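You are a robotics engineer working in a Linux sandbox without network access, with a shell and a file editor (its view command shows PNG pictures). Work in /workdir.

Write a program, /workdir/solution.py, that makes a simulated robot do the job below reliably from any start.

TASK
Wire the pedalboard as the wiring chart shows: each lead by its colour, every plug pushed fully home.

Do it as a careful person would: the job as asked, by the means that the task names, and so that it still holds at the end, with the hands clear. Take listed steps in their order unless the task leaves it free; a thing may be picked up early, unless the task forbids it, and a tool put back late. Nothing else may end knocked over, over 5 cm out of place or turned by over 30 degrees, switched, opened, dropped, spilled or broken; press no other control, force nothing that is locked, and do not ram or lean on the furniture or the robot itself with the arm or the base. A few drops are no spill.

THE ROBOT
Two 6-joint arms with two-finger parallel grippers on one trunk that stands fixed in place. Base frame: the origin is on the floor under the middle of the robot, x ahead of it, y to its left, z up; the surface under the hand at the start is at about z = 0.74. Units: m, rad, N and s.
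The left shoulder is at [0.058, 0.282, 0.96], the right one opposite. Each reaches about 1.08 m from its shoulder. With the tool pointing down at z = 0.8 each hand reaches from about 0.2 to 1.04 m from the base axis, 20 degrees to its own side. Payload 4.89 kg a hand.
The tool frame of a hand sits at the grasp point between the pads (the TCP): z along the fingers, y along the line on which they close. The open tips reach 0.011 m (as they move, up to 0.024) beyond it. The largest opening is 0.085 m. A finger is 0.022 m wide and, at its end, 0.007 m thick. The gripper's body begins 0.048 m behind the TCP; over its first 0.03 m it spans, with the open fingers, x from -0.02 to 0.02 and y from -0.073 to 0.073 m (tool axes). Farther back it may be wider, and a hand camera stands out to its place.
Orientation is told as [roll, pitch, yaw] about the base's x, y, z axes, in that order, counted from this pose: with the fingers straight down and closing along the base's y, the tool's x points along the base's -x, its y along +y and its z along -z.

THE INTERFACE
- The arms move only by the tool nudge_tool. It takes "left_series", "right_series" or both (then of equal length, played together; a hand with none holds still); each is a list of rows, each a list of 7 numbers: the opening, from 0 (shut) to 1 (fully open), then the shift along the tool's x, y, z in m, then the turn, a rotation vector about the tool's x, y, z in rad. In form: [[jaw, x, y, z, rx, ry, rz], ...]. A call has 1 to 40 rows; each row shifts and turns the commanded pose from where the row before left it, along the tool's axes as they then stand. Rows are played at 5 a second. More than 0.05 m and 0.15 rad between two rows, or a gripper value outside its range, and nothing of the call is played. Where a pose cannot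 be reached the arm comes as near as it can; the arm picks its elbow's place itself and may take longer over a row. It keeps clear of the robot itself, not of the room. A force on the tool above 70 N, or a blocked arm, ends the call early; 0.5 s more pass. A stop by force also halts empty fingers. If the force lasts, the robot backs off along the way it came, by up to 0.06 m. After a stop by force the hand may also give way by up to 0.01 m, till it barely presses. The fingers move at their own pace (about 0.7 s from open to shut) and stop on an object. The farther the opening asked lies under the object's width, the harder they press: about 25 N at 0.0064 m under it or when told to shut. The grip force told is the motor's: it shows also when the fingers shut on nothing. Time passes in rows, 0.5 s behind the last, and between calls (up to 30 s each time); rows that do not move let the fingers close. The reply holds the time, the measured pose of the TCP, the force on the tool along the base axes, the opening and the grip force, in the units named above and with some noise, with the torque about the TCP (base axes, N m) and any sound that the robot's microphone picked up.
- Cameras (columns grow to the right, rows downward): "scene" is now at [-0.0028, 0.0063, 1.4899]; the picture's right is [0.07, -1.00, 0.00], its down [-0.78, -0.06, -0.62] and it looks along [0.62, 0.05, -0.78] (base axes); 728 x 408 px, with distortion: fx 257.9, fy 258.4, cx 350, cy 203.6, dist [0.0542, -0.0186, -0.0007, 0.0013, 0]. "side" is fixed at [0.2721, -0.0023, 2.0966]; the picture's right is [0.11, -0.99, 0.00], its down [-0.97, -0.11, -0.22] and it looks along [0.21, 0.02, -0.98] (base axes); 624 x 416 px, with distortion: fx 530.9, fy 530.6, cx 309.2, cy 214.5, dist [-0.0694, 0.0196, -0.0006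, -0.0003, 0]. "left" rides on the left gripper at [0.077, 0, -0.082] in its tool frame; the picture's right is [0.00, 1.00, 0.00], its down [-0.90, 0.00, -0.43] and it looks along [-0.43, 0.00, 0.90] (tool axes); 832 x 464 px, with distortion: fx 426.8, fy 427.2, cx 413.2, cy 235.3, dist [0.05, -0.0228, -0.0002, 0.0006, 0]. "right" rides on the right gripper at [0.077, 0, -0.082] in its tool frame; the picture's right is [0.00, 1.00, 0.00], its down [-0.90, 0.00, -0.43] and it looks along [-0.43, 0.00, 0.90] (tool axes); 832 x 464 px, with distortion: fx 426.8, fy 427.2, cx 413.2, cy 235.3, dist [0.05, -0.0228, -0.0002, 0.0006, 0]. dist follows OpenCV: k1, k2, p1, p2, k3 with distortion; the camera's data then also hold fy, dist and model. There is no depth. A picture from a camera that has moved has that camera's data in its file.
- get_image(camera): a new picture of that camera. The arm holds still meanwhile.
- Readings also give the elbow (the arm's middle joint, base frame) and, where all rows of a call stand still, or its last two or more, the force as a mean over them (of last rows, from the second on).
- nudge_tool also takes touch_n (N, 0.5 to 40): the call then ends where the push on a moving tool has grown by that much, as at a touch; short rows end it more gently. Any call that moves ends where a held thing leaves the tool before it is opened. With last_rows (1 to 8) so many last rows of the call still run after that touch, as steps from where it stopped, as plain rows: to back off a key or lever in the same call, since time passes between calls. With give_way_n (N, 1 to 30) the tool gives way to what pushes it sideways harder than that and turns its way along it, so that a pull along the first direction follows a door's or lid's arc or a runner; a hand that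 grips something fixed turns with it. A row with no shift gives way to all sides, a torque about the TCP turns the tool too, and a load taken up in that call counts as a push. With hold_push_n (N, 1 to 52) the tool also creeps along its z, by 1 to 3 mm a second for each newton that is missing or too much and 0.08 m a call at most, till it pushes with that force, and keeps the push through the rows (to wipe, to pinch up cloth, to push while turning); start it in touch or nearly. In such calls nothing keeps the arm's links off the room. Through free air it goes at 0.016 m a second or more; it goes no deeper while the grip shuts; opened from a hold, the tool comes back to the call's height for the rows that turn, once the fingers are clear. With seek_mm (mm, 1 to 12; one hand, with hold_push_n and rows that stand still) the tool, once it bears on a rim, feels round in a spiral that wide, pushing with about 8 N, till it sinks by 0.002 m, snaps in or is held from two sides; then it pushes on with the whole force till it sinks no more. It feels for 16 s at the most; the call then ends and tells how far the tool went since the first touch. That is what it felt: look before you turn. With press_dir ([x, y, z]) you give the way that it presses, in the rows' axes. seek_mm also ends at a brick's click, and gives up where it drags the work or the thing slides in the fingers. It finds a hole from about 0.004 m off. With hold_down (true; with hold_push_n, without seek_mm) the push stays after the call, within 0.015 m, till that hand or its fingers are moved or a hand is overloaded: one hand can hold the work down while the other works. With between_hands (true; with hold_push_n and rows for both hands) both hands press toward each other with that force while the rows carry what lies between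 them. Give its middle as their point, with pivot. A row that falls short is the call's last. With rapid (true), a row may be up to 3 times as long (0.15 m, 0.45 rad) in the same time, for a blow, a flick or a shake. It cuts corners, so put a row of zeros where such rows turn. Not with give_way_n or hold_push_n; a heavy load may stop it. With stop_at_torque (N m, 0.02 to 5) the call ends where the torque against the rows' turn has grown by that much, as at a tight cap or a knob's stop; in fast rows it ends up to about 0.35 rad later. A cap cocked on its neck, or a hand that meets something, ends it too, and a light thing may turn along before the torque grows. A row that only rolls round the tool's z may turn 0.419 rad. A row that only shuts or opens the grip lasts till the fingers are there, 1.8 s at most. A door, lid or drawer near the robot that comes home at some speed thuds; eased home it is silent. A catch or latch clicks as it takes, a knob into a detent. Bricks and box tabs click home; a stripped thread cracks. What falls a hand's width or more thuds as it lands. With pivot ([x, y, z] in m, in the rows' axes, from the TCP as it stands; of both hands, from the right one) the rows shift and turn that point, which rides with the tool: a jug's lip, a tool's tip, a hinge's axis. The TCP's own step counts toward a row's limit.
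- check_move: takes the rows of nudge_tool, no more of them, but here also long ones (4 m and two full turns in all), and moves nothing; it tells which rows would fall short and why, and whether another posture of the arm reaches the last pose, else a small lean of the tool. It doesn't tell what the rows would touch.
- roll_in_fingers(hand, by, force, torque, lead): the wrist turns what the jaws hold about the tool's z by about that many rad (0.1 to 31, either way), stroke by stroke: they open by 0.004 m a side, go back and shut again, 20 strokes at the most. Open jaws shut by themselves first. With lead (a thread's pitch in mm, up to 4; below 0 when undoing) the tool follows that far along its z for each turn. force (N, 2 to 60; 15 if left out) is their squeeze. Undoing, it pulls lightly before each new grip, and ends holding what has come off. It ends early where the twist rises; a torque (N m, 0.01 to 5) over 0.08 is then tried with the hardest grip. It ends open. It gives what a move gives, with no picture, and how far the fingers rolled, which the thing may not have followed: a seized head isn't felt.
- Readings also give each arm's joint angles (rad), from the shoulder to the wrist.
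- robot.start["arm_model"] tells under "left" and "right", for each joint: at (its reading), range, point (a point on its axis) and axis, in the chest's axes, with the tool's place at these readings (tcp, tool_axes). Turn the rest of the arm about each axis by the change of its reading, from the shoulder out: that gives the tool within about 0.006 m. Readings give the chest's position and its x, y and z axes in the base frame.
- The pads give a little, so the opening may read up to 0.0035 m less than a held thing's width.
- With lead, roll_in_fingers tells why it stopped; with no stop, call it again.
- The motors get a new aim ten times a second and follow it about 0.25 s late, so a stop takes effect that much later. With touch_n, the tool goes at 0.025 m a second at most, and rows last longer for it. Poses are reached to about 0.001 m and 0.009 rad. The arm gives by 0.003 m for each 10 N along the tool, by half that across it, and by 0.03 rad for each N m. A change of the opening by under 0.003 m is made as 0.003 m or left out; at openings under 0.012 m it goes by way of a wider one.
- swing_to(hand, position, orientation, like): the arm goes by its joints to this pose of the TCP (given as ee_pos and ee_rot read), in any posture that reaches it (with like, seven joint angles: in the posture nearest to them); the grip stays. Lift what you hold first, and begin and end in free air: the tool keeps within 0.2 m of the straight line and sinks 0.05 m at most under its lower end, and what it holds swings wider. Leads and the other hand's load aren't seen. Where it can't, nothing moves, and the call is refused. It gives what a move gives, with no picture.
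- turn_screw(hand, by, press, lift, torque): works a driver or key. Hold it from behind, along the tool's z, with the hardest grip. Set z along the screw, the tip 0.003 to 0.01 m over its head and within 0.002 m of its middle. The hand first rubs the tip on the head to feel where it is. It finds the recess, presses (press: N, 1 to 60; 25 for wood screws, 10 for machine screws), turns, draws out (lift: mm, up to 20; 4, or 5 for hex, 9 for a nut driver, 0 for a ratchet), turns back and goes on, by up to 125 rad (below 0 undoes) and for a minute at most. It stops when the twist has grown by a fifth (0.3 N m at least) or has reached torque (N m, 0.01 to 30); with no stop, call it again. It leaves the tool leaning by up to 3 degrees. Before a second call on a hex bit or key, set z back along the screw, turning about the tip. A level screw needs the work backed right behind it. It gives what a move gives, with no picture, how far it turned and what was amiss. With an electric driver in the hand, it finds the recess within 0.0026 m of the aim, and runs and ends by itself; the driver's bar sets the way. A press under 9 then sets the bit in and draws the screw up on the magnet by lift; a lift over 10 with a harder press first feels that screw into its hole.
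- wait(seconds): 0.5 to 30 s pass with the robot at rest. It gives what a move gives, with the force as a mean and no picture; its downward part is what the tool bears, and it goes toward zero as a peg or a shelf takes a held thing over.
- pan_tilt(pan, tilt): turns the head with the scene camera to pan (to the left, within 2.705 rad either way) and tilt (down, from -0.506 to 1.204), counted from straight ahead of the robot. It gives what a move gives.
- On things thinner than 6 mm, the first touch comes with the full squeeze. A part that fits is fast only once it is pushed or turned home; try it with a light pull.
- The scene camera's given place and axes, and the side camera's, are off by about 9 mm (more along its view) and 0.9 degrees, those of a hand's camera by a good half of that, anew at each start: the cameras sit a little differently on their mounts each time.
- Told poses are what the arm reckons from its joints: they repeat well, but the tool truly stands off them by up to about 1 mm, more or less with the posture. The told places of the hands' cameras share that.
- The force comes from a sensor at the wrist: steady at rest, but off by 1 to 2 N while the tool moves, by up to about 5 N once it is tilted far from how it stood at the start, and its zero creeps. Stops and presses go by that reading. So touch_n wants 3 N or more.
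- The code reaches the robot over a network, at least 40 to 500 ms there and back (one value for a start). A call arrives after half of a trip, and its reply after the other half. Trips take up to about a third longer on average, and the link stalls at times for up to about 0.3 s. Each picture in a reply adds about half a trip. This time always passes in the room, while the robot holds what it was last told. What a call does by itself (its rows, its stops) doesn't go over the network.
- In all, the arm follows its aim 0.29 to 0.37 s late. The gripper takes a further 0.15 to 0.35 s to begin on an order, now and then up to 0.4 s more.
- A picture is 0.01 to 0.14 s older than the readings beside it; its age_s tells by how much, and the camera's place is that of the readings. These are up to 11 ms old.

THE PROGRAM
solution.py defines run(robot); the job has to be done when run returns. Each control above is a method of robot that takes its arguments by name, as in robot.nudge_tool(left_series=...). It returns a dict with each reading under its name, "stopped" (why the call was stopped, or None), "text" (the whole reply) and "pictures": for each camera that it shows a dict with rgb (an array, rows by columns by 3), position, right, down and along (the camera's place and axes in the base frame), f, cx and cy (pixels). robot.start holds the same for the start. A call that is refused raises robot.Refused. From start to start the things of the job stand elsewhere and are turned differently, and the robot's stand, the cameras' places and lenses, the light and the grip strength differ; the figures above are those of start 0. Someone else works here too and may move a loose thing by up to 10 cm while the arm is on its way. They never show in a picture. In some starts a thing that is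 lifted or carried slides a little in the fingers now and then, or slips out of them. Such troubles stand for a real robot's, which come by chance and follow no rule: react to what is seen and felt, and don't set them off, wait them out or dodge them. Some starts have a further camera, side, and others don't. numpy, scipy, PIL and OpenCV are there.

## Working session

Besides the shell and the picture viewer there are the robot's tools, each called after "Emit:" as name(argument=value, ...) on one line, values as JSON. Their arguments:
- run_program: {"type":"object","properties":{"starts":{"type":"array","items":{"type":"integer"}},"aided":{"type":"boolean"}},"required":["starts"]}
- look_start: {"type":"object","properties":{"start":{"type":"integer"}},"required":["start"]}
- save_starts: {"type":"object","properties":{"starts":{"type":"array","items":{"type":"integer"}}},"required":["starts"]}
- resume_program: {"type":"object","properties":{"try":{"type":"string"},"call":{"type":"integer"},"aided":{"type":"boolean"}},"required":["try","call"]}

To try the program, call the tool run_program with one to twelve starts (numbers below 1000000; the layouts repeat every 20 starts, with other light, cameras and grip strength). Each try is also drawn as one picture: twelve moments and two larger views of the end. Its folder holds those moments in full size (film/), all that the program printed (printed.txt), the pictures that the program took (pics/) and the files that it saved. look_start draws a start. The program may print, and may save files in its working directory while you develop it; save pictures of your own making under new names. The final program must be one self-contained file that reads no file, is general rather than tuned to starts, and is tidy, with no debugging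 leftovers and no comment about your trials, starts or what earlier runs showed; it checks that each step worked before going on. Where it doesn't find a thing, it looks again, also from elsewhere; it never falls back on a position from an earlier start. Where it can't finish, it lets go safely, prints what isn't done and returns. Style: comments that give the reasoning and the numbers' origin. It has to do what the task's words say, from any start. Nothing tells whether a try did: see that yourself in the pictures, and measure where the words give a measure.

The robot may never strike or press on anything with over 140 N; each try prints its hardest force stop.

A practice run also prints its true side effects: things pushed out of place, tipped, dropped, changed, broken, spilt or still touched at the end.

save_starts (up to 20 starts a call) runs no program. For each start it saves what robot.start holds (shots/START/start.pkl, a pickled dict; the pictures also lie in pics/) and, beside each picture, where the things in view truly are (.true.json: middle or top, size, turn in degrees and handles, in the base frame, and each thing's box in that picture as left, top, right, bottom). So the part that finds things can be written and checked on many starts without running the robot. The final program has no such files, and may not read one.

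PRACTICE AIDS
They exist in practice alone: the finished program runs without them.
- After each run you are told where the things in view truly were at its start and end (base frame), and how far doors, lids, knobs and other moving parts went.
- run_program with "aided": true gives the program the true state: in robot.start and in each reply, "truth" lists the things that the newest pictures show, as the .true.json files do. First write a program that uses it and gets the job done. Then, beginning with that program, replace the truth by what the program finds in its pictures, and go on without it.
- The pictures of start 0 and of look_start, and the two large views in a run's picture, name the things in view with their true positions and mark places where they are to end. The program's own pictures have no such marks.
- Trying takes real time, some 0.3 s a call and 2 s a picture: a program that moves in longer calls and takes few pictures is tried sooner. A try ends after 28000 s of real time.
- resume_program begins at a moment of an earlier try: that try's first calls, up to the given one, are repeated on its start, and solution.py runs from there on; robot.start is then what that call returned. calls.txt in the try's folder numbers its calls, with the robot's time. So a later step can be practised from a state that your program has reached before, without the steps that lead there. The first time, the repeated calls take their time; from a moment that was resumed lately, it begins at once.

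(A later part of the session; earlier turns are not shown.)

```bash
cd /workdir; cat src/p5_job.py
```

```text
# ---------------------------------------------------------------- one plug

def inspect(hand, plug):
    """Measure a plug from two places above it."""
    tool = grip_pose(plug)
    above = tool.shifted(-0.095 * tool.axes[:, 2])
    aside = above.shifted(0.07 * hand.side * tool.axes[:, 1] + 0.02 * UP)
    hand.gap = 0.0
    views = []
    for pose in (aside, above):
        hand.go(pose)
        views.append(hand.look())
    found, match = fit_plug(plug, views, (0.003, 0.003, 0.003, 0.06, 0.06))
    trace(" inspect", hand, found, match)
    if match < 0.5:
        raise Setback("the plug is no longer where it was seen")
    return found


def reach_down(hand, tool, thickness, points, toward=AHEAD):
    """Bring the open fingers round a thing, with no cord between them.

    They come down shut beside any hanging cord, slide over the thing, part, and only then go down on it.
    """
    down = tool.axes[:, 2]
    over = tool.shifted(-(thickness + 0.003) * down)
    entry = way_down(over, points, toward)
    trace("  entry", (entry.place - over.place) * 1000, clearance(entry, 0.0, points) * 1000)
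    hand.go(entry.shifted(-0.07 * down))
    hand.go(entry, over, touch_n=5)
    hand.grip(thickness + PLAY)
    if not hand.move(tool.shifted(0.001 * down), step=0.002, touch_n=4):
        if hand.pose.place[2] > tool.place[2] + 0.003:  # Up to there it is the bench, or a cord flat on it.
            raise Setback("something is under the fingers")
        hand.shift(0.0007 * UP)


def pick(hand, plug, tool, points, toward):
    """Grip the plug's body. Returns the plug's pose in the tool's frame."""
    reach_down(hand, tool, 2 * plug.kind.radius, points, toward)
    width = hand.grip(0.0)
    trace(" pick", hand, (hand.pose.place - tool.place) * 1000, width, hand.read("finger_force"))
    if abs(width - 2 * plug.kind.radius + 0.0001) > 0.0006:  # A body reads true to 0.4 mm; a cord adds more.
        raise Setback("the fingers did not close on the body alone")
    # Closing has centred the plug between the pads and turned it parallel to them.
    nose, axis = hand.pose.inner(plug.nose) * [1, 0, 1], unit(plug.axis @ hand.pose.axes * [1, 0, 1])
    return Pose(nose, np.stack([axis, LEFT, np.cross(axis, LEFT)], axis=1))


def pull_clear(hand, plug, plugs, cords):
    """Draw a plug that cannot be gripped to a roomier place by its cord."""
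    hold, pull, points = plan_pull(plug, plugs, cords)
    hand.gap = 0.0
    hand.go(hold.shifted(0.11 * UP))
    reach_down(hand, hold, 2 * CORD_RADIUS, points)
    width = hand.grip(0.0)
    trace("  pinched", hand, width)
    if not CORD_RADIUS / 2 < width < 2 * BOOT_RADIUS:
        raise Setback("the fingers did not close on the cord")
    lifted = hand.pose.shifted(PULL_Z * UP)
    hand.move(lifted, lifted.shifted(pull), hold.shifted(pull + 0.004 * UP), touch_n=SNAG)
    let_go(hand, 2 * CORD_RADIUS)


def holding(held, nose):
    """The tool's pose that has the held plug point into the board, with its nose at a place."""
    return Pose(nose, np.eye(3)).then(held.inverse())


def carry(hand, held, kind, nose):
    """Take the held plug to a place: out from under the seated plugs, up, across and down."""
    goal = holding(held, nose)
    foremost = hand.pose.then(held).outer(np.outer([kind.pin, -kind.body], AHEAD))[:, 0].max()
    lifted = hand.rise(0.015 + TIP)  # The fingertips pass over a lying plug, the held one under a seated one.
    back = lifted.shifted(min(0.0, -(JACK.body + BOOT + 0.005) - foremost) * AHEAD)
    over = goal.shifted((CARRY_Z - nose[2]) * UP)
    hand.go(lifted, back, back.shifted((over.place[2] - back.place[2]) * UP), over, goal, step=0.02, touch_n=SNAG)


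def lay_down(hand, held, kind, spot):
    """Put the held plug on the bench: at the spot, or where the hand is if the way there is barred."""
    try:
        carry(hand, held, kind, np.r_[spot[:2], kind.radius + 0.03])
    except Setback:
        pass
    hand.shift((kind.radius - hand.pose.outer(held.place)[2]) * UP, step=0.004, touch_n=4)


def sight(hand, held, colour, socket):
    """One picture shows the held plug and its socket. Returns the plug's pose in the tool, and the socket's place."""
    if hand.read("grip_width") < LEADS[colour].kind.radius:
        raise Setback("the plug has slipped out")
    view = hand.look()
    expected = Plug.at(colour, hand.pose.then(held))
    plug, match = fit_plug(expected, [view], (0.002, 0.001, 0.002, 0.02, 0.06))
    mouth = socket_place(socket)
    ray = unit(find_sockets(view, [socket], 0.003).get(socket, mouth) - view.camera.place)
    mouth = view.camera.place + ray * ((mouth - view.camera.place) @ ray)
    trace(" sight", hand, match, (plug.middle - expected.middle) * 1000, np.degrees([plug.yaw - expected.yaw, plug.tilt - expected.tilt]), (mouth - socket_place(socket)) * 1000)
    # A small slide is made up for; beyond 0.2 rad the fingers would meet the pedal before the plug is home.
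    if match < 0.3 or np.linalg.norm(plug.middle - expected.middle) > 0.004 or plug.axis @ expected.axis < np.cos(0.2):
        raise Setback("the plug has moved in the fingers")
    return hand.pose.inverse().then(plug.pose), mouth


def enter(hand, held, colour, socket):
    """Put the pin into the socket. Returns the plug's pose in the tool, and the force reading without load.

    The mouth forgives about 1.2 mm. A pin that meets the rim is drawn back and tried next to it, first
    higher and lower, which the camera judges least well; rubbing it round would turn it in the fingers.
    """
    pin = LEADS[colour].kind.pin
    for aside, higher in ((0, 0), (0, 1), (0, -1), (1, 0), (-1, 0), (0, 2), (0, -2)):
        held, mouth = sight(hand, held, colour, socket)
        ready = holding(held, mouth + [-pin - 0.003, 0.0014 * aside, 0.0005 + 0.0014 * higher])
        hand.move(ready, step=0.005)
        hand.settle(ready, held.outer(pin * AHEAD))
        idle = hand.push
        trace("  ready", (hand.pose.outer(held.outer(pin * AHEAD)) - mouth) * 1000)
        hand.shift((pin + 0.003) * AHEAD, step=0.0015, touch_n=9)
        trace("  entered", (hand.pose.outer(held.place + pin * held.axes[:, 0]) - mouth) * 1000, hand.read("wrist_force"), idle)
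        if hand.pose.outer(held.place)[0] + pin > 0.003:  # A barrel meets 9 N only about 5 mm in.
            return held, idle
        hand.move(holding(held, mouth - (pin + STANDOFF) * AHEAD), step=0.005)
    raise Setback("the pin did not find its socket")


def shove(hand, travel, force, idle):
    """Push on by `travel` and until the arm presses with that force; then take the load off."""
    limit = hand.pose.place[0] + travel + 0.002  # Beyond this the plug is sliding through the fingers.
    for ahead in (travel, 0.0, 0.0):
        hand.shift((ahead + (force - (hand.push - idle)) / STIFFNESS) * AHEAD, step=0.002)
        trace("  shoved", hand.pose.place * 1000, hand.read("wrist_force"), hand.snapped, (hand.pose.place[0] - limit + 0.002) * 1000)
        if hand.push - idle > force - 2 or hand.pose.place[0] > limit:
            break
    hand.shift(-max(0.0, hand.push - idle - 2) / STIFFNESS * AHEAD, step=0.002)


def let_go(hand, thickness):
    """Open and draw the fingers off. They shut only above a wired loop's reach, where any cord has slid off."""
    hand.grip(thickness + 0.008)
    hand.shift(-0.035 * hand.pose.axes[:, 2], step=0.012)
    hand.move(hand.rise(0.24))
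    if hand.grip(0.0) > CORD_RADIUS / 2:  # A loose lead has come along all the same: back to the bench with it.
        trace("  caught", hand)
        hand.move(tool_pose([-0.14, hand.pose.place[1], 0.08], 0.0, LEAN), touch_n=SNAG)
        hand.grip(FULL_GAP / 2)
        hand.move(hand.rise(0.24))


def plug_in(hand, held, colour, socket):
    """Take the held plug to its socket and push it in. Returns whether it snapped home.

    The contacts resist with up to 15 N before they snap, and the pads hold about 22 N: hence 19 N.
    """
    kind = LEADS[colour].kind
    carry(hand, held, kind, socket_place(socket) - (kind.pin + STANDOFF) * AHEAD)
    hand.snapped = False
    held, idle = enter(hand, held, colour, socket)
    shove(hand, SEAT - hand.pose.outer(held.place)[0], 19, idle)
    let_go(hand, 2 * kind.radius)
    return hand.snapped


def press_home(hand, plug, socket, points):
    """Push a plug that is in its socket from behind: closed on the boot, the fingers bear on the body's end."""
    boot = plug.behind(plug.kind.body + 0.014)
    tool = tool_pose(boot, 0.0, LEAN)
    reach_down(hand, tool.shifted(-(TIP - 0.008) * tool.axes[:, 2]), 2 * BOOT_RADIUS + 0.003, points)
    width = hand.grip(0.0)
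    trace(" press", hand, width)
    if not CORD_RADIUS < width < 2 * BOOT_RADIUS + 0.002:
        raise Setback("the fingers did not close on the boot")
    hand.shift((socket_place(socket) - boot) * [0, 1, 1])  # A plug that sags would jam.
    shove(hand, SEAT - plug.nose[0] + 0.002, 26, hand.push)
    let_go(hand, 2 * BOOT_RADIUS)


def serve(hand, socket, seen, plugs, cords, vary):
    """Do the next thing that a socket's plug needs. Returns whether the plug is then home.

    A crowded plug is pulled clear first and any other is gripped; with `vary` it is the other way round.
    """
    rigid, soft = obstacles(seen, plugs, cords)
    points = np.vstack([rigid, soft])

    def best_grip(plug):
        tools = grip_poses(plug)
        room = np.array([rooms(tool, 2 * plug.kind.radius + PLAY, rigid, soft) for tool in tools])
        best = np.argmin(crowding(room) + 0.5 * np.arange(len(tools)))
        trace("  rooms", best, *(room * 1000).clip(max=99).round().astype(int))
        return tools[best], room[best]

    _, room = best_grip(seen)
    # Either a cord lies right on the body, or cords (13.6 at most) and a plug are in the way together.
    crowded = room[1] < -0.0085 or crowding(room) > 14.5
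    if not in_socket(seen, socket) and (room[0] < -0.001 or crowded != vary):
        pull_clear(hand, seen, plugs, cords)
        return False
    plug = inspect(hand, seen)
    if in_socket(plug, socket):
        press_home(hand, plug, socket, points)
        return True
    if any(in_socket(plug, other) for other in SOCKET_Y):
        raise Setback("that plug is in another socket")
    held = pick(hand, plug, best_grip(plug)[0], points, unit(socket_place(socket) - plug.nose))
    try:
        trace("  withdraw", withdrawal(plug, soft) * 1000)
        hand.shift(0.004 * UP - withdrawal(plug, soft) * plug.axis, touch_n=SNAG)
        return plug_in(hand, held, plug.colour, socket)
    except Setback:
        if hand.grip(0.0) > plug.kind.radius / 2:
            span = np.arange(-0.09, 0.1, 0.015)
            shifts = grid(np.zeros(3), AHEAD, span, LEFT, span).reshape(-1, 3)
            lay_down(hand, held, plug.kind, plug.nose + shifts[spot_costs(seen, plugs, cords, 0.0, shifts).argmin()])
        raise


# ---------------------------------------------------------------- the whole job

def get_ready(robot, hands):
    """Find the board and calibrate both hands on it. Returns whether that worked.

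    A miss is followed by a new look with the head turned, and by hand camera pictures from other places.
    """
    ready = []
    for pan, aside in ((None, 0.05), (0.0, 0.02), (0.35, 0.08), (-0.35, 0.0)):
        if pan is not None:
            robot.pan_tilt(pan=pan, tilt=0.8)
        board, match = find_board(View(robot.get_image(camera="scene")["pictures"]["scene"]))
        if match < 0.7:  # The board itself correlates at over 0.8.
            continue
        for hand in [hand for hand in hands if hand not in ready]:
            if hand.calibrate(ready[0].board if ready else board, aside):
                ready.append(hand)
            trace("calibrated", hand, match, hand in ready, hand.board.place * 1000, hand.board.axes[1, 0] * 1000, hand.mount * 1000)
            hand.park()
        if len(ready) == len(hands):
            return True
    print("The board's sockets were not found.")
    return False


def survey(hands):
    """All plugs and cords, from three places a hand; while a plug is missing, from further places.

    The first six views show the whole bench twice and the sockets four times below the shut fingers.
    """
    views = []
    for places in (((0.10, 0.13, 0.31, -0.05), (0.20, 0.27, 0.36, -0.05), (0.28, 0.13, 0.32, 0.15)),
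                   ((0.14, 0.40, 0.32, 0.1), (0.30, 0.30, 0.30, -0.1))):
        for back, aside, height, lean in places:
            for hand in hands:
                hand.gap = 0.0
                hand.move(hand.rise(), tool_pose([-back, MIDDLE + aside * hand.side, height], 0.0, lean))
                views.append(hand.look())
        plugs, cords = find_leads(views)
        trace("  matches", *(f"{c[0]}{sorted(m)[::-1][:4]}" for c, m in DEBUG[-4:]))
        if len(plugs) == len(SOCKET_Y):
            break
    return assign(plugs), cords


def standing_out(hands, plugs):
    """The sockets whose plugs, measured from close by, stand out from the face by more than 0.6 mm.

    Plugs in the same two pictures share an error of up to 0.7 mm and otherwise agree to 0.2 mm.
    """
    out = set()
    for hand, other, sockets in ((*hands, list(SOCKET_Y)[:4]), (*hands[::-1], list(SOCKET_Y)[4:])):
        other.park()
        middle = np.mean([SOCKET_Y[socket] for socket in sockets])
        views = []
        for aside in (0.04, -0.04):
            hand.move(tool_pose([-0.02, middle + aside * hand.side, 0.17], 0.0, LEAN))
            views.append(hand.look())
        fits = {s: fit_plug(plugs[s], views, (0.002, 0.002, 0.002, 0.03, 0.03)) for s in sockets if s in plugs}
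        trace("\n".join(f" check {s} {_fmt(p)} {m:.3f}" for s, (p, m) in fits.items()))
        level = max(np.median([plug.nose[0] for plug, _ in fits.values()] or SEAT), SEAT - 0.0007)
        out |= {socket for socket, (plug, match) in fits.items() if match < 0.5 or plug.nose[0] < level - 0.0006}
    return out


def work(hands):
    """Wire the board round by round. Returns the sockets whose plugs are home."""
    done, tries = set(), dict.fromkeys(SOCKET_Y, 0)
    hand, other = hands
    while True:
        plugs, cords = survey((hand, other))
        # A survey tells a plug's place to about 2 mm, so the last word is left to a closer look.
        done = {s for s in done if s in plugs and in_socket(plugs[s], s) and plugs[s].nose[0] > SEAT - 0.004}
        if all(s in done or tries[s] == TRIES for s in plugs):
            done -= standing_out(hands, plugs)
        # With its mate unseen, it is a guess which socket a plug should take; such a plug waits.
        costs = {s: cost + 3 * tries[s] + 50 * (not set(LEADS[plugs[s].colour].sockets) <= set(plugs))
                 for s, cost in rank(plugs, cords, done).items() if tries[s] < TRIES}
        trace("round", len(plugs), len(done), [(round(float(costs[s]), 1), s) for s in sorted(costs, key=costs.get)[:3]])
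        if not costs:
            return done
        socket = min(costs, key=costs.get)
        plug = plugs[socket]
        grips = [grip_pose(plug), grip_pose(seated(plug.colour, socket))]
        hand, other = sorted(hands, key=lambda one: max(map(one.stretch, grips)))
        trace(socket, hand, plug)
        other.park()
        tries[socket] += 1
        try:
            if serve(hand, socket, plug, list(plugs.values()), cords, vary=tries[socket] % 3 == 0):
                done.add(socket)
        except Setback as setback:
            print(f"{socket}: {setback}")
            let_go(hand, 2 * plug.kind.radius)


def run(robot):
    hands = [Hand(robot, name) for name in ("left", "right")]
    for hand in hands:
        hand.park()
    done = work(hands) if get_ready(robot, hands) else set()
    for hand in hands:
        hand.park()
    undone = [socket for socket in SOCKET_Y if socket not in done]
    print("Not done: " + ", ".join(undone) if undone else "All eight plugs are home.")
```

```bash
cd /workdir; cat src/p1_facts.py src/p2_see.py
```

```text
"""Wire the pedalboard: four leads, eight plugs, each pushed home in its socket.

The head camera finds the board, and the board's sockets then calibrate both hand cameras. From there
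on the program works in rounds: survey the bench, choose the plug whose turn leaves the most room for
the rest, and seat it. Each round starts from new pictures, so whatever slipped, fell or was moved is
simply dealt with in a later one.

Lengths are in m, angles in rad. Unless said otherwise, places are in the board's frame: the origin on
the bench below the TUNER OUT socket, x into the sockets, y to the left, z up.
"""
from collections import namedtuple
from functools import cached_property, lru_cache

import cv2
import numpy as np
from scipy.optimize import least_squares
from scipy.spatial.distance import cdist
from scipy.spatial.transform import Rotation

AHEAD, LEFT, UP = np.eye(3)

# The board's build, measured by triangulation in hand camera pictures.
BENCH_Z = 0.74  # In the base frame, from the task.
SOCKET_Z = 0.0412
SOCKET_Y = {
    "TUNER OUT": 0.0, "TUNER 9 V": -0.040, "SUPPLY 9 V": -0.113, "SUPPLY 18 V": -0.161,
    "DRIVE IN": -0.231, "DRIVE 18 V": -0.270, "DRIVE OUT": -0.309, "AMP IN": -0.393,
}
PEDALS = (  # Left edge, right edge, height, colour.
    (0.020, -0.063, 0.070, (200, 200, 185)),
    (-0.089, -0.187, 0.068, (35, 35, 38)),
    (-0.212, -0.328, 0.072, (45, 105, 60)),
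    (-0.354, -0.454, 0.078, (185, 110, 45)),
)
PLANK_LEFT, PLANK_RIGHT, PLANK_HEIGHT = 0.04, -0.474, 0.025
PLANK_COLOUR, BENCH_COLOUR = (30, 18, 15), (80, 82, 85)
MIDDLE = (PLANK_LEFT + PLANK_RIGHT) / 2

# The leads, measured likewise. A plug is a metal pin, a coloured body and a tapering black boot.
Kind = namedtuple("Kind", "radius body pin")
JACK = Kind(0.007, 0.034, 0.030)
BARREL = Kind(0.006, 0.026, 0.010)
BOOT, BOOT_RADIUS = 0.0105, 0.0035
ROUNDING = 0.0008  # Of the body's two rims.
KNURL = 0.0061  # A band of grey ribs ends this far behind the nose.
CORD_LENGTH, CORD_RADIUS = 0.33, 0.002
SEAT = 0.0006  # The nose of a seated body lies this far behind the plane of the socket's ring.

# The wiring chart: each lead's plugs, its left and its right socket, and the weights on red, green and
# blue that bring out its colour.
Lead = namedtuple("Lead", "kind sockets tint")
LEADS = {
    "red": Lead(JACK, ("TUNER OUT", "DRIVE IN"), (1.2, -1.2, 0.0)),
    "yellow": Lead(BARREL, ("TUNER 9 V", "SUPPLY 9 V"), (0.5, 0.5, -1.0)),
    "white": Lead(BARREL, ("SUPPLY 18 V", "DRIVE 18 V"), (0.25, 0.25, 0.3)),
    "blue": Lead(JACK, ("DRIVE OUT", "AMP IN"), (-1.0, -0.6, 1.6)),
}

# The gripper.
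FULL_GAP = 0.085
TIP = 0.024  # Nearly shut fingers reach this far beyond the TCP.
FINGER_OUTLINES = (  # A finger and its knuckle, as (out from the pad's face, along the tool's z).
    ((0.0, TIP), (0.0145, TIP), (0.0145, -0.02), (0.0, -0.02)),
    ((0.0, -0.017), (0.033, -0.017), (0.06, -0.05), (0.0, -0.05)),
)
LEAN = 0.15  # Leaning forward adds 36 mm of reach; more would take the pads' front off a lying plug.
STIFFNESS = 3200  # N/m of the arm along a plug.
GRIP_BACK = 0.016  # Half a finger's width and 5 mm of air to the pedal's face, counted from the nose.
PLAY = 0.010  # The open jaws leave 5 mm on each side of a body.
STANDOFF = 0.012  # From this far the pin no longer hides the socket from the camera.
CARRY_Z = 0.062  # A carried plug passes 7 mm above a seated one.
PULL_Z = 0.016  # A pinched cord is lifted this far, so the fingers pass over a lying plug.
SNAG = 6  # N: well above the wrist sensor's 2 N of error, and too little to draw a seated plug.

CELL = 0.002  # Of the grid in which leads are looked for: a cord's radius.
TRIES = 11  # Rounds that one socket may take: two grips at first, and two after each of three pulls.


class Setback(Exception):
    """A step did not work out; the next round looks afresh."""


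# ---------------------------------------------------------------- geometry

def unit(v):
    return v / np.linalg.norm(v, axis=-1, keepdims=True)


def turn_z(angle):
    return Rotation.from_rotvec(angle * UP).as_matrix()


def grid(origin, row_axis, rows, column_axis, columns):
    return origin + rows[:, None, None] * row_axis + columns[None, :, None] * column_axis


def socket_place(name):
    return np.array([0.0, SOCKET_Y[name], SOCKET_Z])


class Pose(namedtuple("Pose", "place axes")):
    """A frame within another: its origin, and its axes as columns."""

    def outer(self, points):
        return self.place + np.asarray(points) @ self.axes.T

    def inner(self, points):
        return (np.asarray(points) - self.place) @ self.axes

    def then(self, pose):
        return Pose(self.outer(pose.place), self.axes @ pose.axes)

    def inverse(self):
        return Pose(self.inner(np.zeros(3)), self.axes.T)

    def shifted(self, by):
        return Pose(self.place + by, self.axes)


def tool_pose(place, yaw=0.0, lean=0.0):
    """The tool pointing down, leant forward and then turned about the vertical."""
    return Pose(np.asarray(place, float), Rotation.from_euler("yz", [np.pi - lean, yaw]).as_matrix())


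def plug_axes(yaw, tilt):
    return Rotation.from_euler("yz", np.stack([-tilt, yaw], axis=-1)).as_matrix()


class Plug:
    """A plug of some lead. Its frame sits at the body's nose with x along the pin; tilt lifts the pin."""

    def __init__(self, colour, nose, yaw=0.0, tilt=0.0):
        self.colour, self.kind = colour, LEADS[colour].kind
        self.nose, self.yaw, self.tilt = np.array(nose, float), (yaw + np.pi) % (2 * np.pi) - np.pi, tilt
        self.pose = Pose(self.nose, plug_axes(yaw, tilt))
        self.axis = self.pose.axes[:, 0]
        self.middle, self.tail = self.behind(self.kind.body / 2), self.behind(self.kind.body + BOOT)

    @classmethod
    def at(cls, colour, pose):
        x, y, z = pose.axes[:, 0]
        return cls(colour, pose.place, np.arctan2(y, x), np.arcsin(z))

    def behind(self, distance):
        return self.nose - np.multiply.outer(distance, self.axis)


def seated(colour, socket):
    return Plug(colour, socket_place(socket) + SEAT * AHEAD)


# ---------------------------------------------------------------- pictures

class View:
    """A picture with its camera's pose in the frame `board`, corrected by the camera's `mount` error."""

    def __init__(self, picture, board=Pose(np.zeros(3), np.eye(3)), mount=np.zeros(6)):
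        self.picture = picture
        self.rgb = np.asarray(picture["rgb"])
        told = Pose(np.asarray(picture["position"]), np.stack([picture[k] for k in ("right", "down", "along")], axis=1))
        self.hidden = np.zeros(self.rgb.shape[:2], np.uint8)
        self.camera = board.inverse().then(told).then(Pose(mount[:3], Rotation.from_rotvec(mount[3:]).as_matrix()))

    def project(self, points):
        pic = self.picture
        q = self.camera.inner(points)
        depth = np.maximum(q[..., 2], 1e-3)
        x, y = q[..., 0] / depth, q[..., 1] / depth
        k1, k2, p1, p2, k3 = map(float, pic.get("dist", np.zeros(5)))
        r2 = np.minimum(x * x + y * y, 2.0)  # The lens model folds back far outside the picture.
        gain = 1 + r2 * (k1 + r2 * (k2 + r2 * k3))
        u = x * gain + 2 * p1 * x * y + p2 * (r2 + 2 * x * x)
        v = y * gain + p1 * (r2 + 2 * y * y) + 2 * p2 * x * y
        return np.stack([pic["f"] * u + pic["cx"], pic.get("fy", pic["f"]) * v + pic["cy"]], axis=-1)

    def sample(self, image, points, outside=0.0):
        """The image's values at a two-dimensional array of points."""
        return cv2.remap(image, self.project(points).astype(np.float32), None, cv2.INTER_LINEAR,
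                         borderMode=cv2.BORDER_CONSTANT, borderValue=(outside,) * 4)

    def sees(self, points, margin=0):
        uv = self.project(points)
        return np.all((uv >= margin) & (uv < np.array(self.rgb.shape[1::-1]) - margin), axis=-1)

    def hide(self, corners):
        """Mark what lies behind a convex part of the robot as unseen."""
        cv2.fillConvexPoly(self.hidden, cv2.convexHull(self.project(corners).astype(np.int32)), 1)

    @cached_property
    def balanced(self):
        """The picture divided by the colour of the grey bench, which takes out brightness and cast."""
        rgb = cv2.GaussianBlur(self.rgb.astype(np.float32), (0, 0), 0.7)
        bench = grid(np.zeros(3), AHEAD, np.arange(-0.26, -0.01, 0.005), LEFT, MIDDLE + np.arange(-0.4, 0.4, 0.005))
        seen = self.sees(bench)
        return rgb / np.median(self.sample(rgb, bench)[seen] if seen.sum() > 50 else rgb.reshape(-1, 3), axis=0)

    @cached_property
    def tints(self):
        """How much of each lead's colour a pixel holds. It is linear, so a blurred edge stays in its place."""
        return {colour: self.balanced @ np.float32(lead.tint) for colour, lead in LEADS.items()}

    def lead_pixels(self):
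        """Bit i of a pixel is set where it has the colour of lead i."""
        r, g, b = cv2.split(self.balanced)
        least, value = np.minimum(np.minimum(r, g), b), np.maximum(np.maximum(r, g), b) + 0.25
        # Divided by the brightness, the coloured leads give 0.5 to 0.7 even in shadow, wood and tiles
        # under 0.3. White is 1.8 times as bright as the bench next to it.
        around = cv2.medianBlur(np.clip(80 * least, 0, 255).astype(np.uint8), 51) / 80
        shows = {"red": r - np.maximum(g, b) > 0.36 * value, "yellow": np.minimum(r, g) - b > 0.33 * value,
                 "white": (least > 1.3 * np.maximum(around, 0.8)) & (least > 0.7 * (value - 0.25)),
                 "blue": b - np.maximum(r, g) > 0.25 * value}
        return sum(cv2.dilate(shows[colour].astype(np.uint8), np.ones((3, 3), np.uint8)) << i
                   for i, colour in enumerate(LEADS))


def plug_edges(plug, view):
    """Where a view shows the plug's colour end: points and outward normals, in the plug's frame."""
    radius, body, _ = plug.kind
    eye = plug.pose.inner(view.camera.place)
    facing = np.arctan2(eye[2], eye[1])
    points, normals = [], []

    def spoke(angle):
        return np.stack([0 * angle, np.cos(facing + angle), np.sin(facing + angle)], axis=-1)

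    def arc(x, size, angles, outward, rounding=0.0):
        rim = (x - outward * rounding) * AHEAD + (size - rounding) * spoke(angles)
        normal = unit(np.cross(spoke(angles + np.pi / 2), rim - eye))
        normals.append(normal * np.sign(normal[:, :1]) * outward)
        points.append(rim + rounding * normals[-1])

    for side in (-1, 1):
        normals.append(spoke(np.full(8, side * np.arccos(min(1.0, radius / np.hypot(*eye[1:]))))))
        points.append(np.outer(np.linspace(-body + 0.002, -0.002, 8), AHEAD) + radius * normals[-1])
    near, far = np.linspace(-1.2, 1.2, 10), np.pi + np.array([-1.4, -1.25, -1.1, 1.1, 1.25, 1.4])
    arc(0.0, radius, near if eye[0] < 0 else far, 1, ROUNDING)
    arc(-KNURL, radius, near, 1)  # Without this edge a body in shadow would seem to end there.
    if eye[0] < -body:
        arc(-body, radius, far, -1, ROUNDING)
        arc(-body, BOOT_RADIUS, near, -1)
    else:
        arc(-body, radius, near, -1, ROUNDING)
    arc(-body - BOOT, CORD_RADIUS, near[2:-2], 1)
    return np.vstack(points), np.vstack(normals)


def edge_match(plug, views, offsets, width):
    """How well the plug's outline, moved by each row of offsets, lies on colour edges: 0 to about 1.

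    An offset is a shift of the body's middle along the plug's axes, a yaw and a tilt.
    """
    axes = plug_axes(plug.yaw + offsets[:, 3], plug.tilt + offsets[:, 4])
    noses = plug.middle + offsets[:, :3] @ plug.pose.axes.T + axes[:, :, 0] * plug.kind.body / 2
    match = np.zeros(len(offsets))
    for view in views:
        points, normals = plug_edges(plug, view)
        pixel = np.linalg.norm(plug.middle - view.camera.place) / view.picture["f"]
        step = max(width, pixel) * normals
        image = view.tints[plug.colour]
        if width > 1.5 * pixel:
            image = cv2.GaussianBlur(image, (0, 0), 0.6 * width / pixel)
        inside, outside = (view.sample(image, noses[:, None] + p @ axes.transpose(0, 2, 1))
                           for p in (points - step, points + step))
        match += np.tanh((inside - outside) / 0.5).mean(axis=1) / len(views)
    return match


def fit_plug(plug, views, spread):
    """The best matching pose near the given one, and its match (a cross-entropy search, coarse to fine)."""
    random = np.random.default_rng(0)
    covariance = np.diag(np.square(spread))
    for width in np.geomspace(max(spread[:3]) / 2, 0.0002, 14):
        offsets = random.multivariate_normal(np.zeros(5), covariance, 400)
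        if len(views) == 1:  # One picture tells the distance too poorly, so that stays as given.
            ray = unit(plug.middle - views[0].camera.place) @ plug.pose.axes
            offsets[:, :3] -= np.outer(offsets[:, :3] @ ray, ray)
        best = offsets[np.argsort(edge_match(plug, views, offsets, width))[-40:]]
        covariance = 0.3 * covariance + 0.7 * best.T @ best / len(best)
        *shift, yaw, tilt = best.mean(axis=0)
        moved = Plug(plug.colour, plug.middle + plug.pose.axes @ shift, plug.yaw + yaw, plug.tilt + tilt)
        plug = Plug(plug.colour, moved.behind(-plug.kind.body / 2), moved.yaw, moved.tilt)
    return plug, float(edge_match(plug, views, np.zeros((1, 5)), 0.001)[0])


def carve(views):
    """A grid of cells over the bench, and for each colour which of them its lead takes up.

    A cell belongs to a lead if two views show that colour there and no view shows bare background.
    Another lead's colour proves nothing, since that lead may lie in front.
    """
    xs, ys = np.arange(-0.36, 0.16, CELL), MIDDLE + np.arange(-0.56, 0.56, CELL)
    cells = np.stack([grid(z * UP, AHEAD, xs, LEFT, ys) for z in np.arange(0.002, 0.06, 2 * CELL)])
    x, y, _ = np.moveaxis(cells, -1, 0)
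    left = np.flatnonzero((x < -0.005) | (y > PLANK_LEFT) | (y < PLANK_RIGHT))
    votes = np.zeros((len(LEADS), x.size), np.uint8)
    unseen = 1 << len(LEADS)
    for view in views:
        pixels = np.pad(np.where(view.hidden, unseen, view.lead_pixels()), 1, constant_values=unseen)
        uv = np.clip(np.rint(view.project(cells.reshape(-1, 3)[left]) + 1), 0, np.array(pixels.shape[::-1]) - 1)
        shown = pixels[uv[:, 1].astype(int), uv[:, 0].astype(int)]
        left, shown = left[shown > 0], shown[shown > 0]
        for i, count in enumerate(votes):
            count[left] += (shown >> i & 1).astype(np.uint8)
    taken = np.zeros_like(votes)
    taken[:, left] = votes[:, left] >= np.maximum(2, votes[:, left].max(axis=0))
    return cells, dict(zip(LEADS, taken.reshape(-1, *x.shape)))


def find_leads(views):
    """The plugs that the views show, and for each colour the points that its lead takes up."""
    cells, taken = carve(views)
    disc = cv2.getStructuringElement(cv2.MORPH_ELLIPSE, (5, 5))  # 10 mm: fits in a body, not in a cord.
    plugs = []
    for colour, lead in LEADS.items():
        cores = np.stack([cv2.erode(layer, disc) for layer in taken[colour]])
        count, blobs = cv2.connectedComponents(cores.max(axis=0))
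        # A plug in its socket is not left to the carving, which sees it against the pedal's colour.
        found = [fit_plug(plug, showing(plug.middle, views), (0.002, 0.001, 0.001, 0.02, 0.02))
                 for plug in (seated(colour, socket) for socket in lead.sockets)]
        for blob in range(1, count):
            core = cells[(blobs == blob) & (cores > 0)]
            known = any(match > 0.7 and np.linalg.norm(plug.middle - core.mean(axis=0)) < 0.008 for plug, match in found)
            if np.ptp(core, axis=0).max() < 0.08 and not known:
                found.append(plug_around(colour, core.mean(axis=0), views))
        best = []
        for plug, match in sorted(found, key=lambda pair: -pair[1]):
            if match > 0.5 and all(np.linalg.norm(plug.middle - other.middle) > 0.011 for other in best):
                best.append(plug)
        DEBUG.append((colour, [round(m, 2) for _, m in found]))
        plugs += best[:2]
    return plugs, {colour: cells[mask > 0] for colour, mask in taken.items()}

DEBUG = []

def showing(point, views):
    return [view for view in views if view.sees(point, 12) and not view.sample(view.hidden, point[None, None]).any()]


def plug_around(colour, middle, views):
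    """The plug whose body is roughly at `middle`, whichever way it points, and its match."""
    views = showing(middle, views)
    guesses = [Plug(colour, middle + turn_z(yaw) @ AHEAD * LEADS[colour].kind.body / 2, yaw)
               for yaw in np.radians(np.arange(0, 180, 15))]
    guess = max(guesses, key=lambda p: edge_match(p, views, np.zeros((1, 5)), 0.004)[0])
    turned = Plug(colour, guess.behind(guess.kind.body), guess.yaw + np.pi)
    return max((fit_plug(p, views, (0.004, 0.002, 0.003, 0.15, 0.05)) for p in (guess, turned)), key=lambda f: f[1])


def board_colours():
    """Points on the board and on the bench before it, and the logarithms of their colours."""
    parts = []

    def patch(origin, axis, length, y_left, y_right, rgb):
        points = grid(origin, axis, np.arange(0.003, length, 0.008), LEFT, np.arange(y_right + 0.003, y_left, 0.008))
        parts.append(np.hstack(np.broadcast_arrays(points.reshape(-1, 3), np.log(np.add(rgb, 20.0)))))

    for y_left, y_right, height, rgb in PEDALS:
        patch(height * UP, AHEAD, 0.04, y_left, y_right, rgb)
        patch(PLANK_HEIGHT * UP, UP, height - PLANK_HEIGHT, y_left, y_right, 0.8 * np.array(rgb))
    for one, other in zip(PEDALS, PEDALS[1:]):
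        patch(PLANK_HEIGHT * UP, UP, 0.005, one[1], other[0], PLANK_COLOUR)
    patch(np.zeros(3), UP, PLANK_HEIGHT, PLANK_LEFT, PLANK_RIGHT, PLANK_COLOUR)
    patch(np.zeros(3), -AHEAD, 0.02, PLANK_LEFT, PLANK_RIGHT, BENCH_COLOUR)
    return np.split(np.vstack(parts), 2, axis=1)


def find_board(view):
    """The board's pose in the base frame at which its colours correlate best with a view, and how well."""
    points, colours = board_colours()
    image = np.log(cv2.GaussianBlur(view.rgb.astype(np.float32), (0, 0), 1.5) + 20)
    best = np.array([0.8, 0.0, 0.0])  # The first pass covers all that the hands can reach on the bench.
    for steps, counts, thin in (((0.012, 0.02, 0.06), (25, 16, 7), 5), ((0.002, 0.003, 0.012), (7, 7, 5), 1)):
        xs, ys, yaws = (at + step * np.arange(-n, n + 1) for at, step, n in zip(best, steps, counts))
        places = grid(BENCH_Z * UP, AHEAD, xs, LEFT, ys).reshape(-1, 3)
        wanted = colours[::thin] - colours[::thin].mean(axis=0)
        score = -1.0
        for yaw in yaws:
            seen = view.sample(image, places[:, None] + (points[::thin] - MIDDLE * LEFT) @ turn_z(yaw).T,
                               float(np.median(image)))
            seen -= seen.mean(axis=1, keepdims=True)
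            match = (seen * wanted).sum(axis=(1, 2)) / np.sqrt((seen ** 2).sum(axis=(1, 2)) * (wanted ** 2).sum() + 1)
            if match.max() > score:
                score, best = match.max(), np.r_[places[match.argmax(), :2], yaw]
    axes = turn_z(best[2])
    return Pose(np.r_[best[:2], BENCH_Z] - MIDDLE * axes[:, 1], axes), score


def find_sockets(view, names, reach):
    """Where the view shows these empty sockets on the plane of the faces, within reach of their places."""
    cell, half = 0.0002, 28
    span = np.arange(-round(reach / cell) - half, round(reach / cell) + half + 1) * cell
    radius = np.hypot(*np.mgrid[-half:half + 1, -half:half + 1]) * cell
    disc = (radius <= half * cell).astype(np.float32)
    grey = view.rgb.astype(np.float32).mean(axis=2)
    scores = {}
    for name in names:
        if not view.sees(socket_place(name), 15):
            continue
        hole = 0.0029 if name.endswith("V") else 0.0033
        # A dark hole, a thin bright ring, and a face of any shade: both contrasts are fitted freely.
        shapes = np.stack([disc, disc * np.clip((radius - hole) / 0.0008 + 0.5, 0, 1),
                           disc * np.exp(-0.5 * ((radius - hole - 0.0005) / 0.0005) ** 2)], axis=-1)
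        basis, signs = np.linalg.qr(shapes.reshape(-1, 3))
        basis = (basis * np.sign(np.diag(signs))).reshape(shapes.shape).astype(np.float32)
        points = grid(socket_place(name), UP, span, LEFT, span)
        patch = view.sample(grey, points)
        level, step, ring = (cv2.matchTemplate(patch, basis[..., i].copy(), cv2.TM_CCORR) for i in range(3))
        variance = cv2.matchTemplate(patch ** 2, disc, cv2.TM_CCORR) - level ** 2
        explained = np.maximum(step, 0) ** 2 + np.maximum(ring, 0) ** 2
        scores[name] = (explained / (variance + 4.0 * disc.sum()), points[half:-half, half:-half])
    if not scores:
        return {}
    # All sockets are off by nearly the same amount, which tells them from the letters above them.
    votes = sum(cv2.dilate(score, np.ones((21, 21), np.uint8)) + 0.1 * score for score, _ in scores.values())
    window = cv2.dilate((votes == votes.max()).astype(np.uint8), np.ones((31, 31), np.uint8))
    found = {}
    for name, (score, points) in scores.items():
        _, best, _, (column, row) = cv2.minMaxLoc(score * window)
        if best > 0.6:
            found[name] = points[row, column]
    return found


def socket_pixels(picture, board, mount, rough):
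    """The pixels at which a picture shows the empty sockets. A rough board may be 4 cm off, in depth too."""
    def pixels(depth):
        view = View(picture, board.shifted(depth * board.axes[:, 0]), mount)
        return {name: view.project(at) for name, at in find_sockets(view, SOCKET_Y, 0.04 if rough else 0.008).items()}

    return max(map(pixels, sorted(np.linspace(-0.04, 0.04, 11), key=abs) if rough else [0.0]), key=len)


def adjust(sightings, board):
    """The board's pose and the camera's mount error that best explain (picture, {socket: pixel}) pairs."""
    def misfit(x):
        pixels = [View(picture, Pose(x[:3], turn_z(x[3])), x[4:]).project([socket_place(name) for name in found])
                  - list(found.values()) for picture, found in sightings]
        # The priors are the task's figures for the arm's error and for a hand camera's.
        return np.r_[np.concatenate(pixels).ravel() / 0.3, (x[2] - BENCH_Z) / 0.0005, x[4:7] / 0.005, x[7:] / 0.01]

    start = np.r_[board.place, np.arctan2(board.axes[1, 0], board.axes[0, 0]), np.zeros(6)]
    fit = least_squares(misfit, start, loss="soft_l1", f_scale=2.0, x_scale=0.001)
    return Pose(fit.x[:3], turn_z(fit.x[3])), fit.x[4:], 0.3 * float(np.median(np.abs(fit.fun[:-7])))
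```

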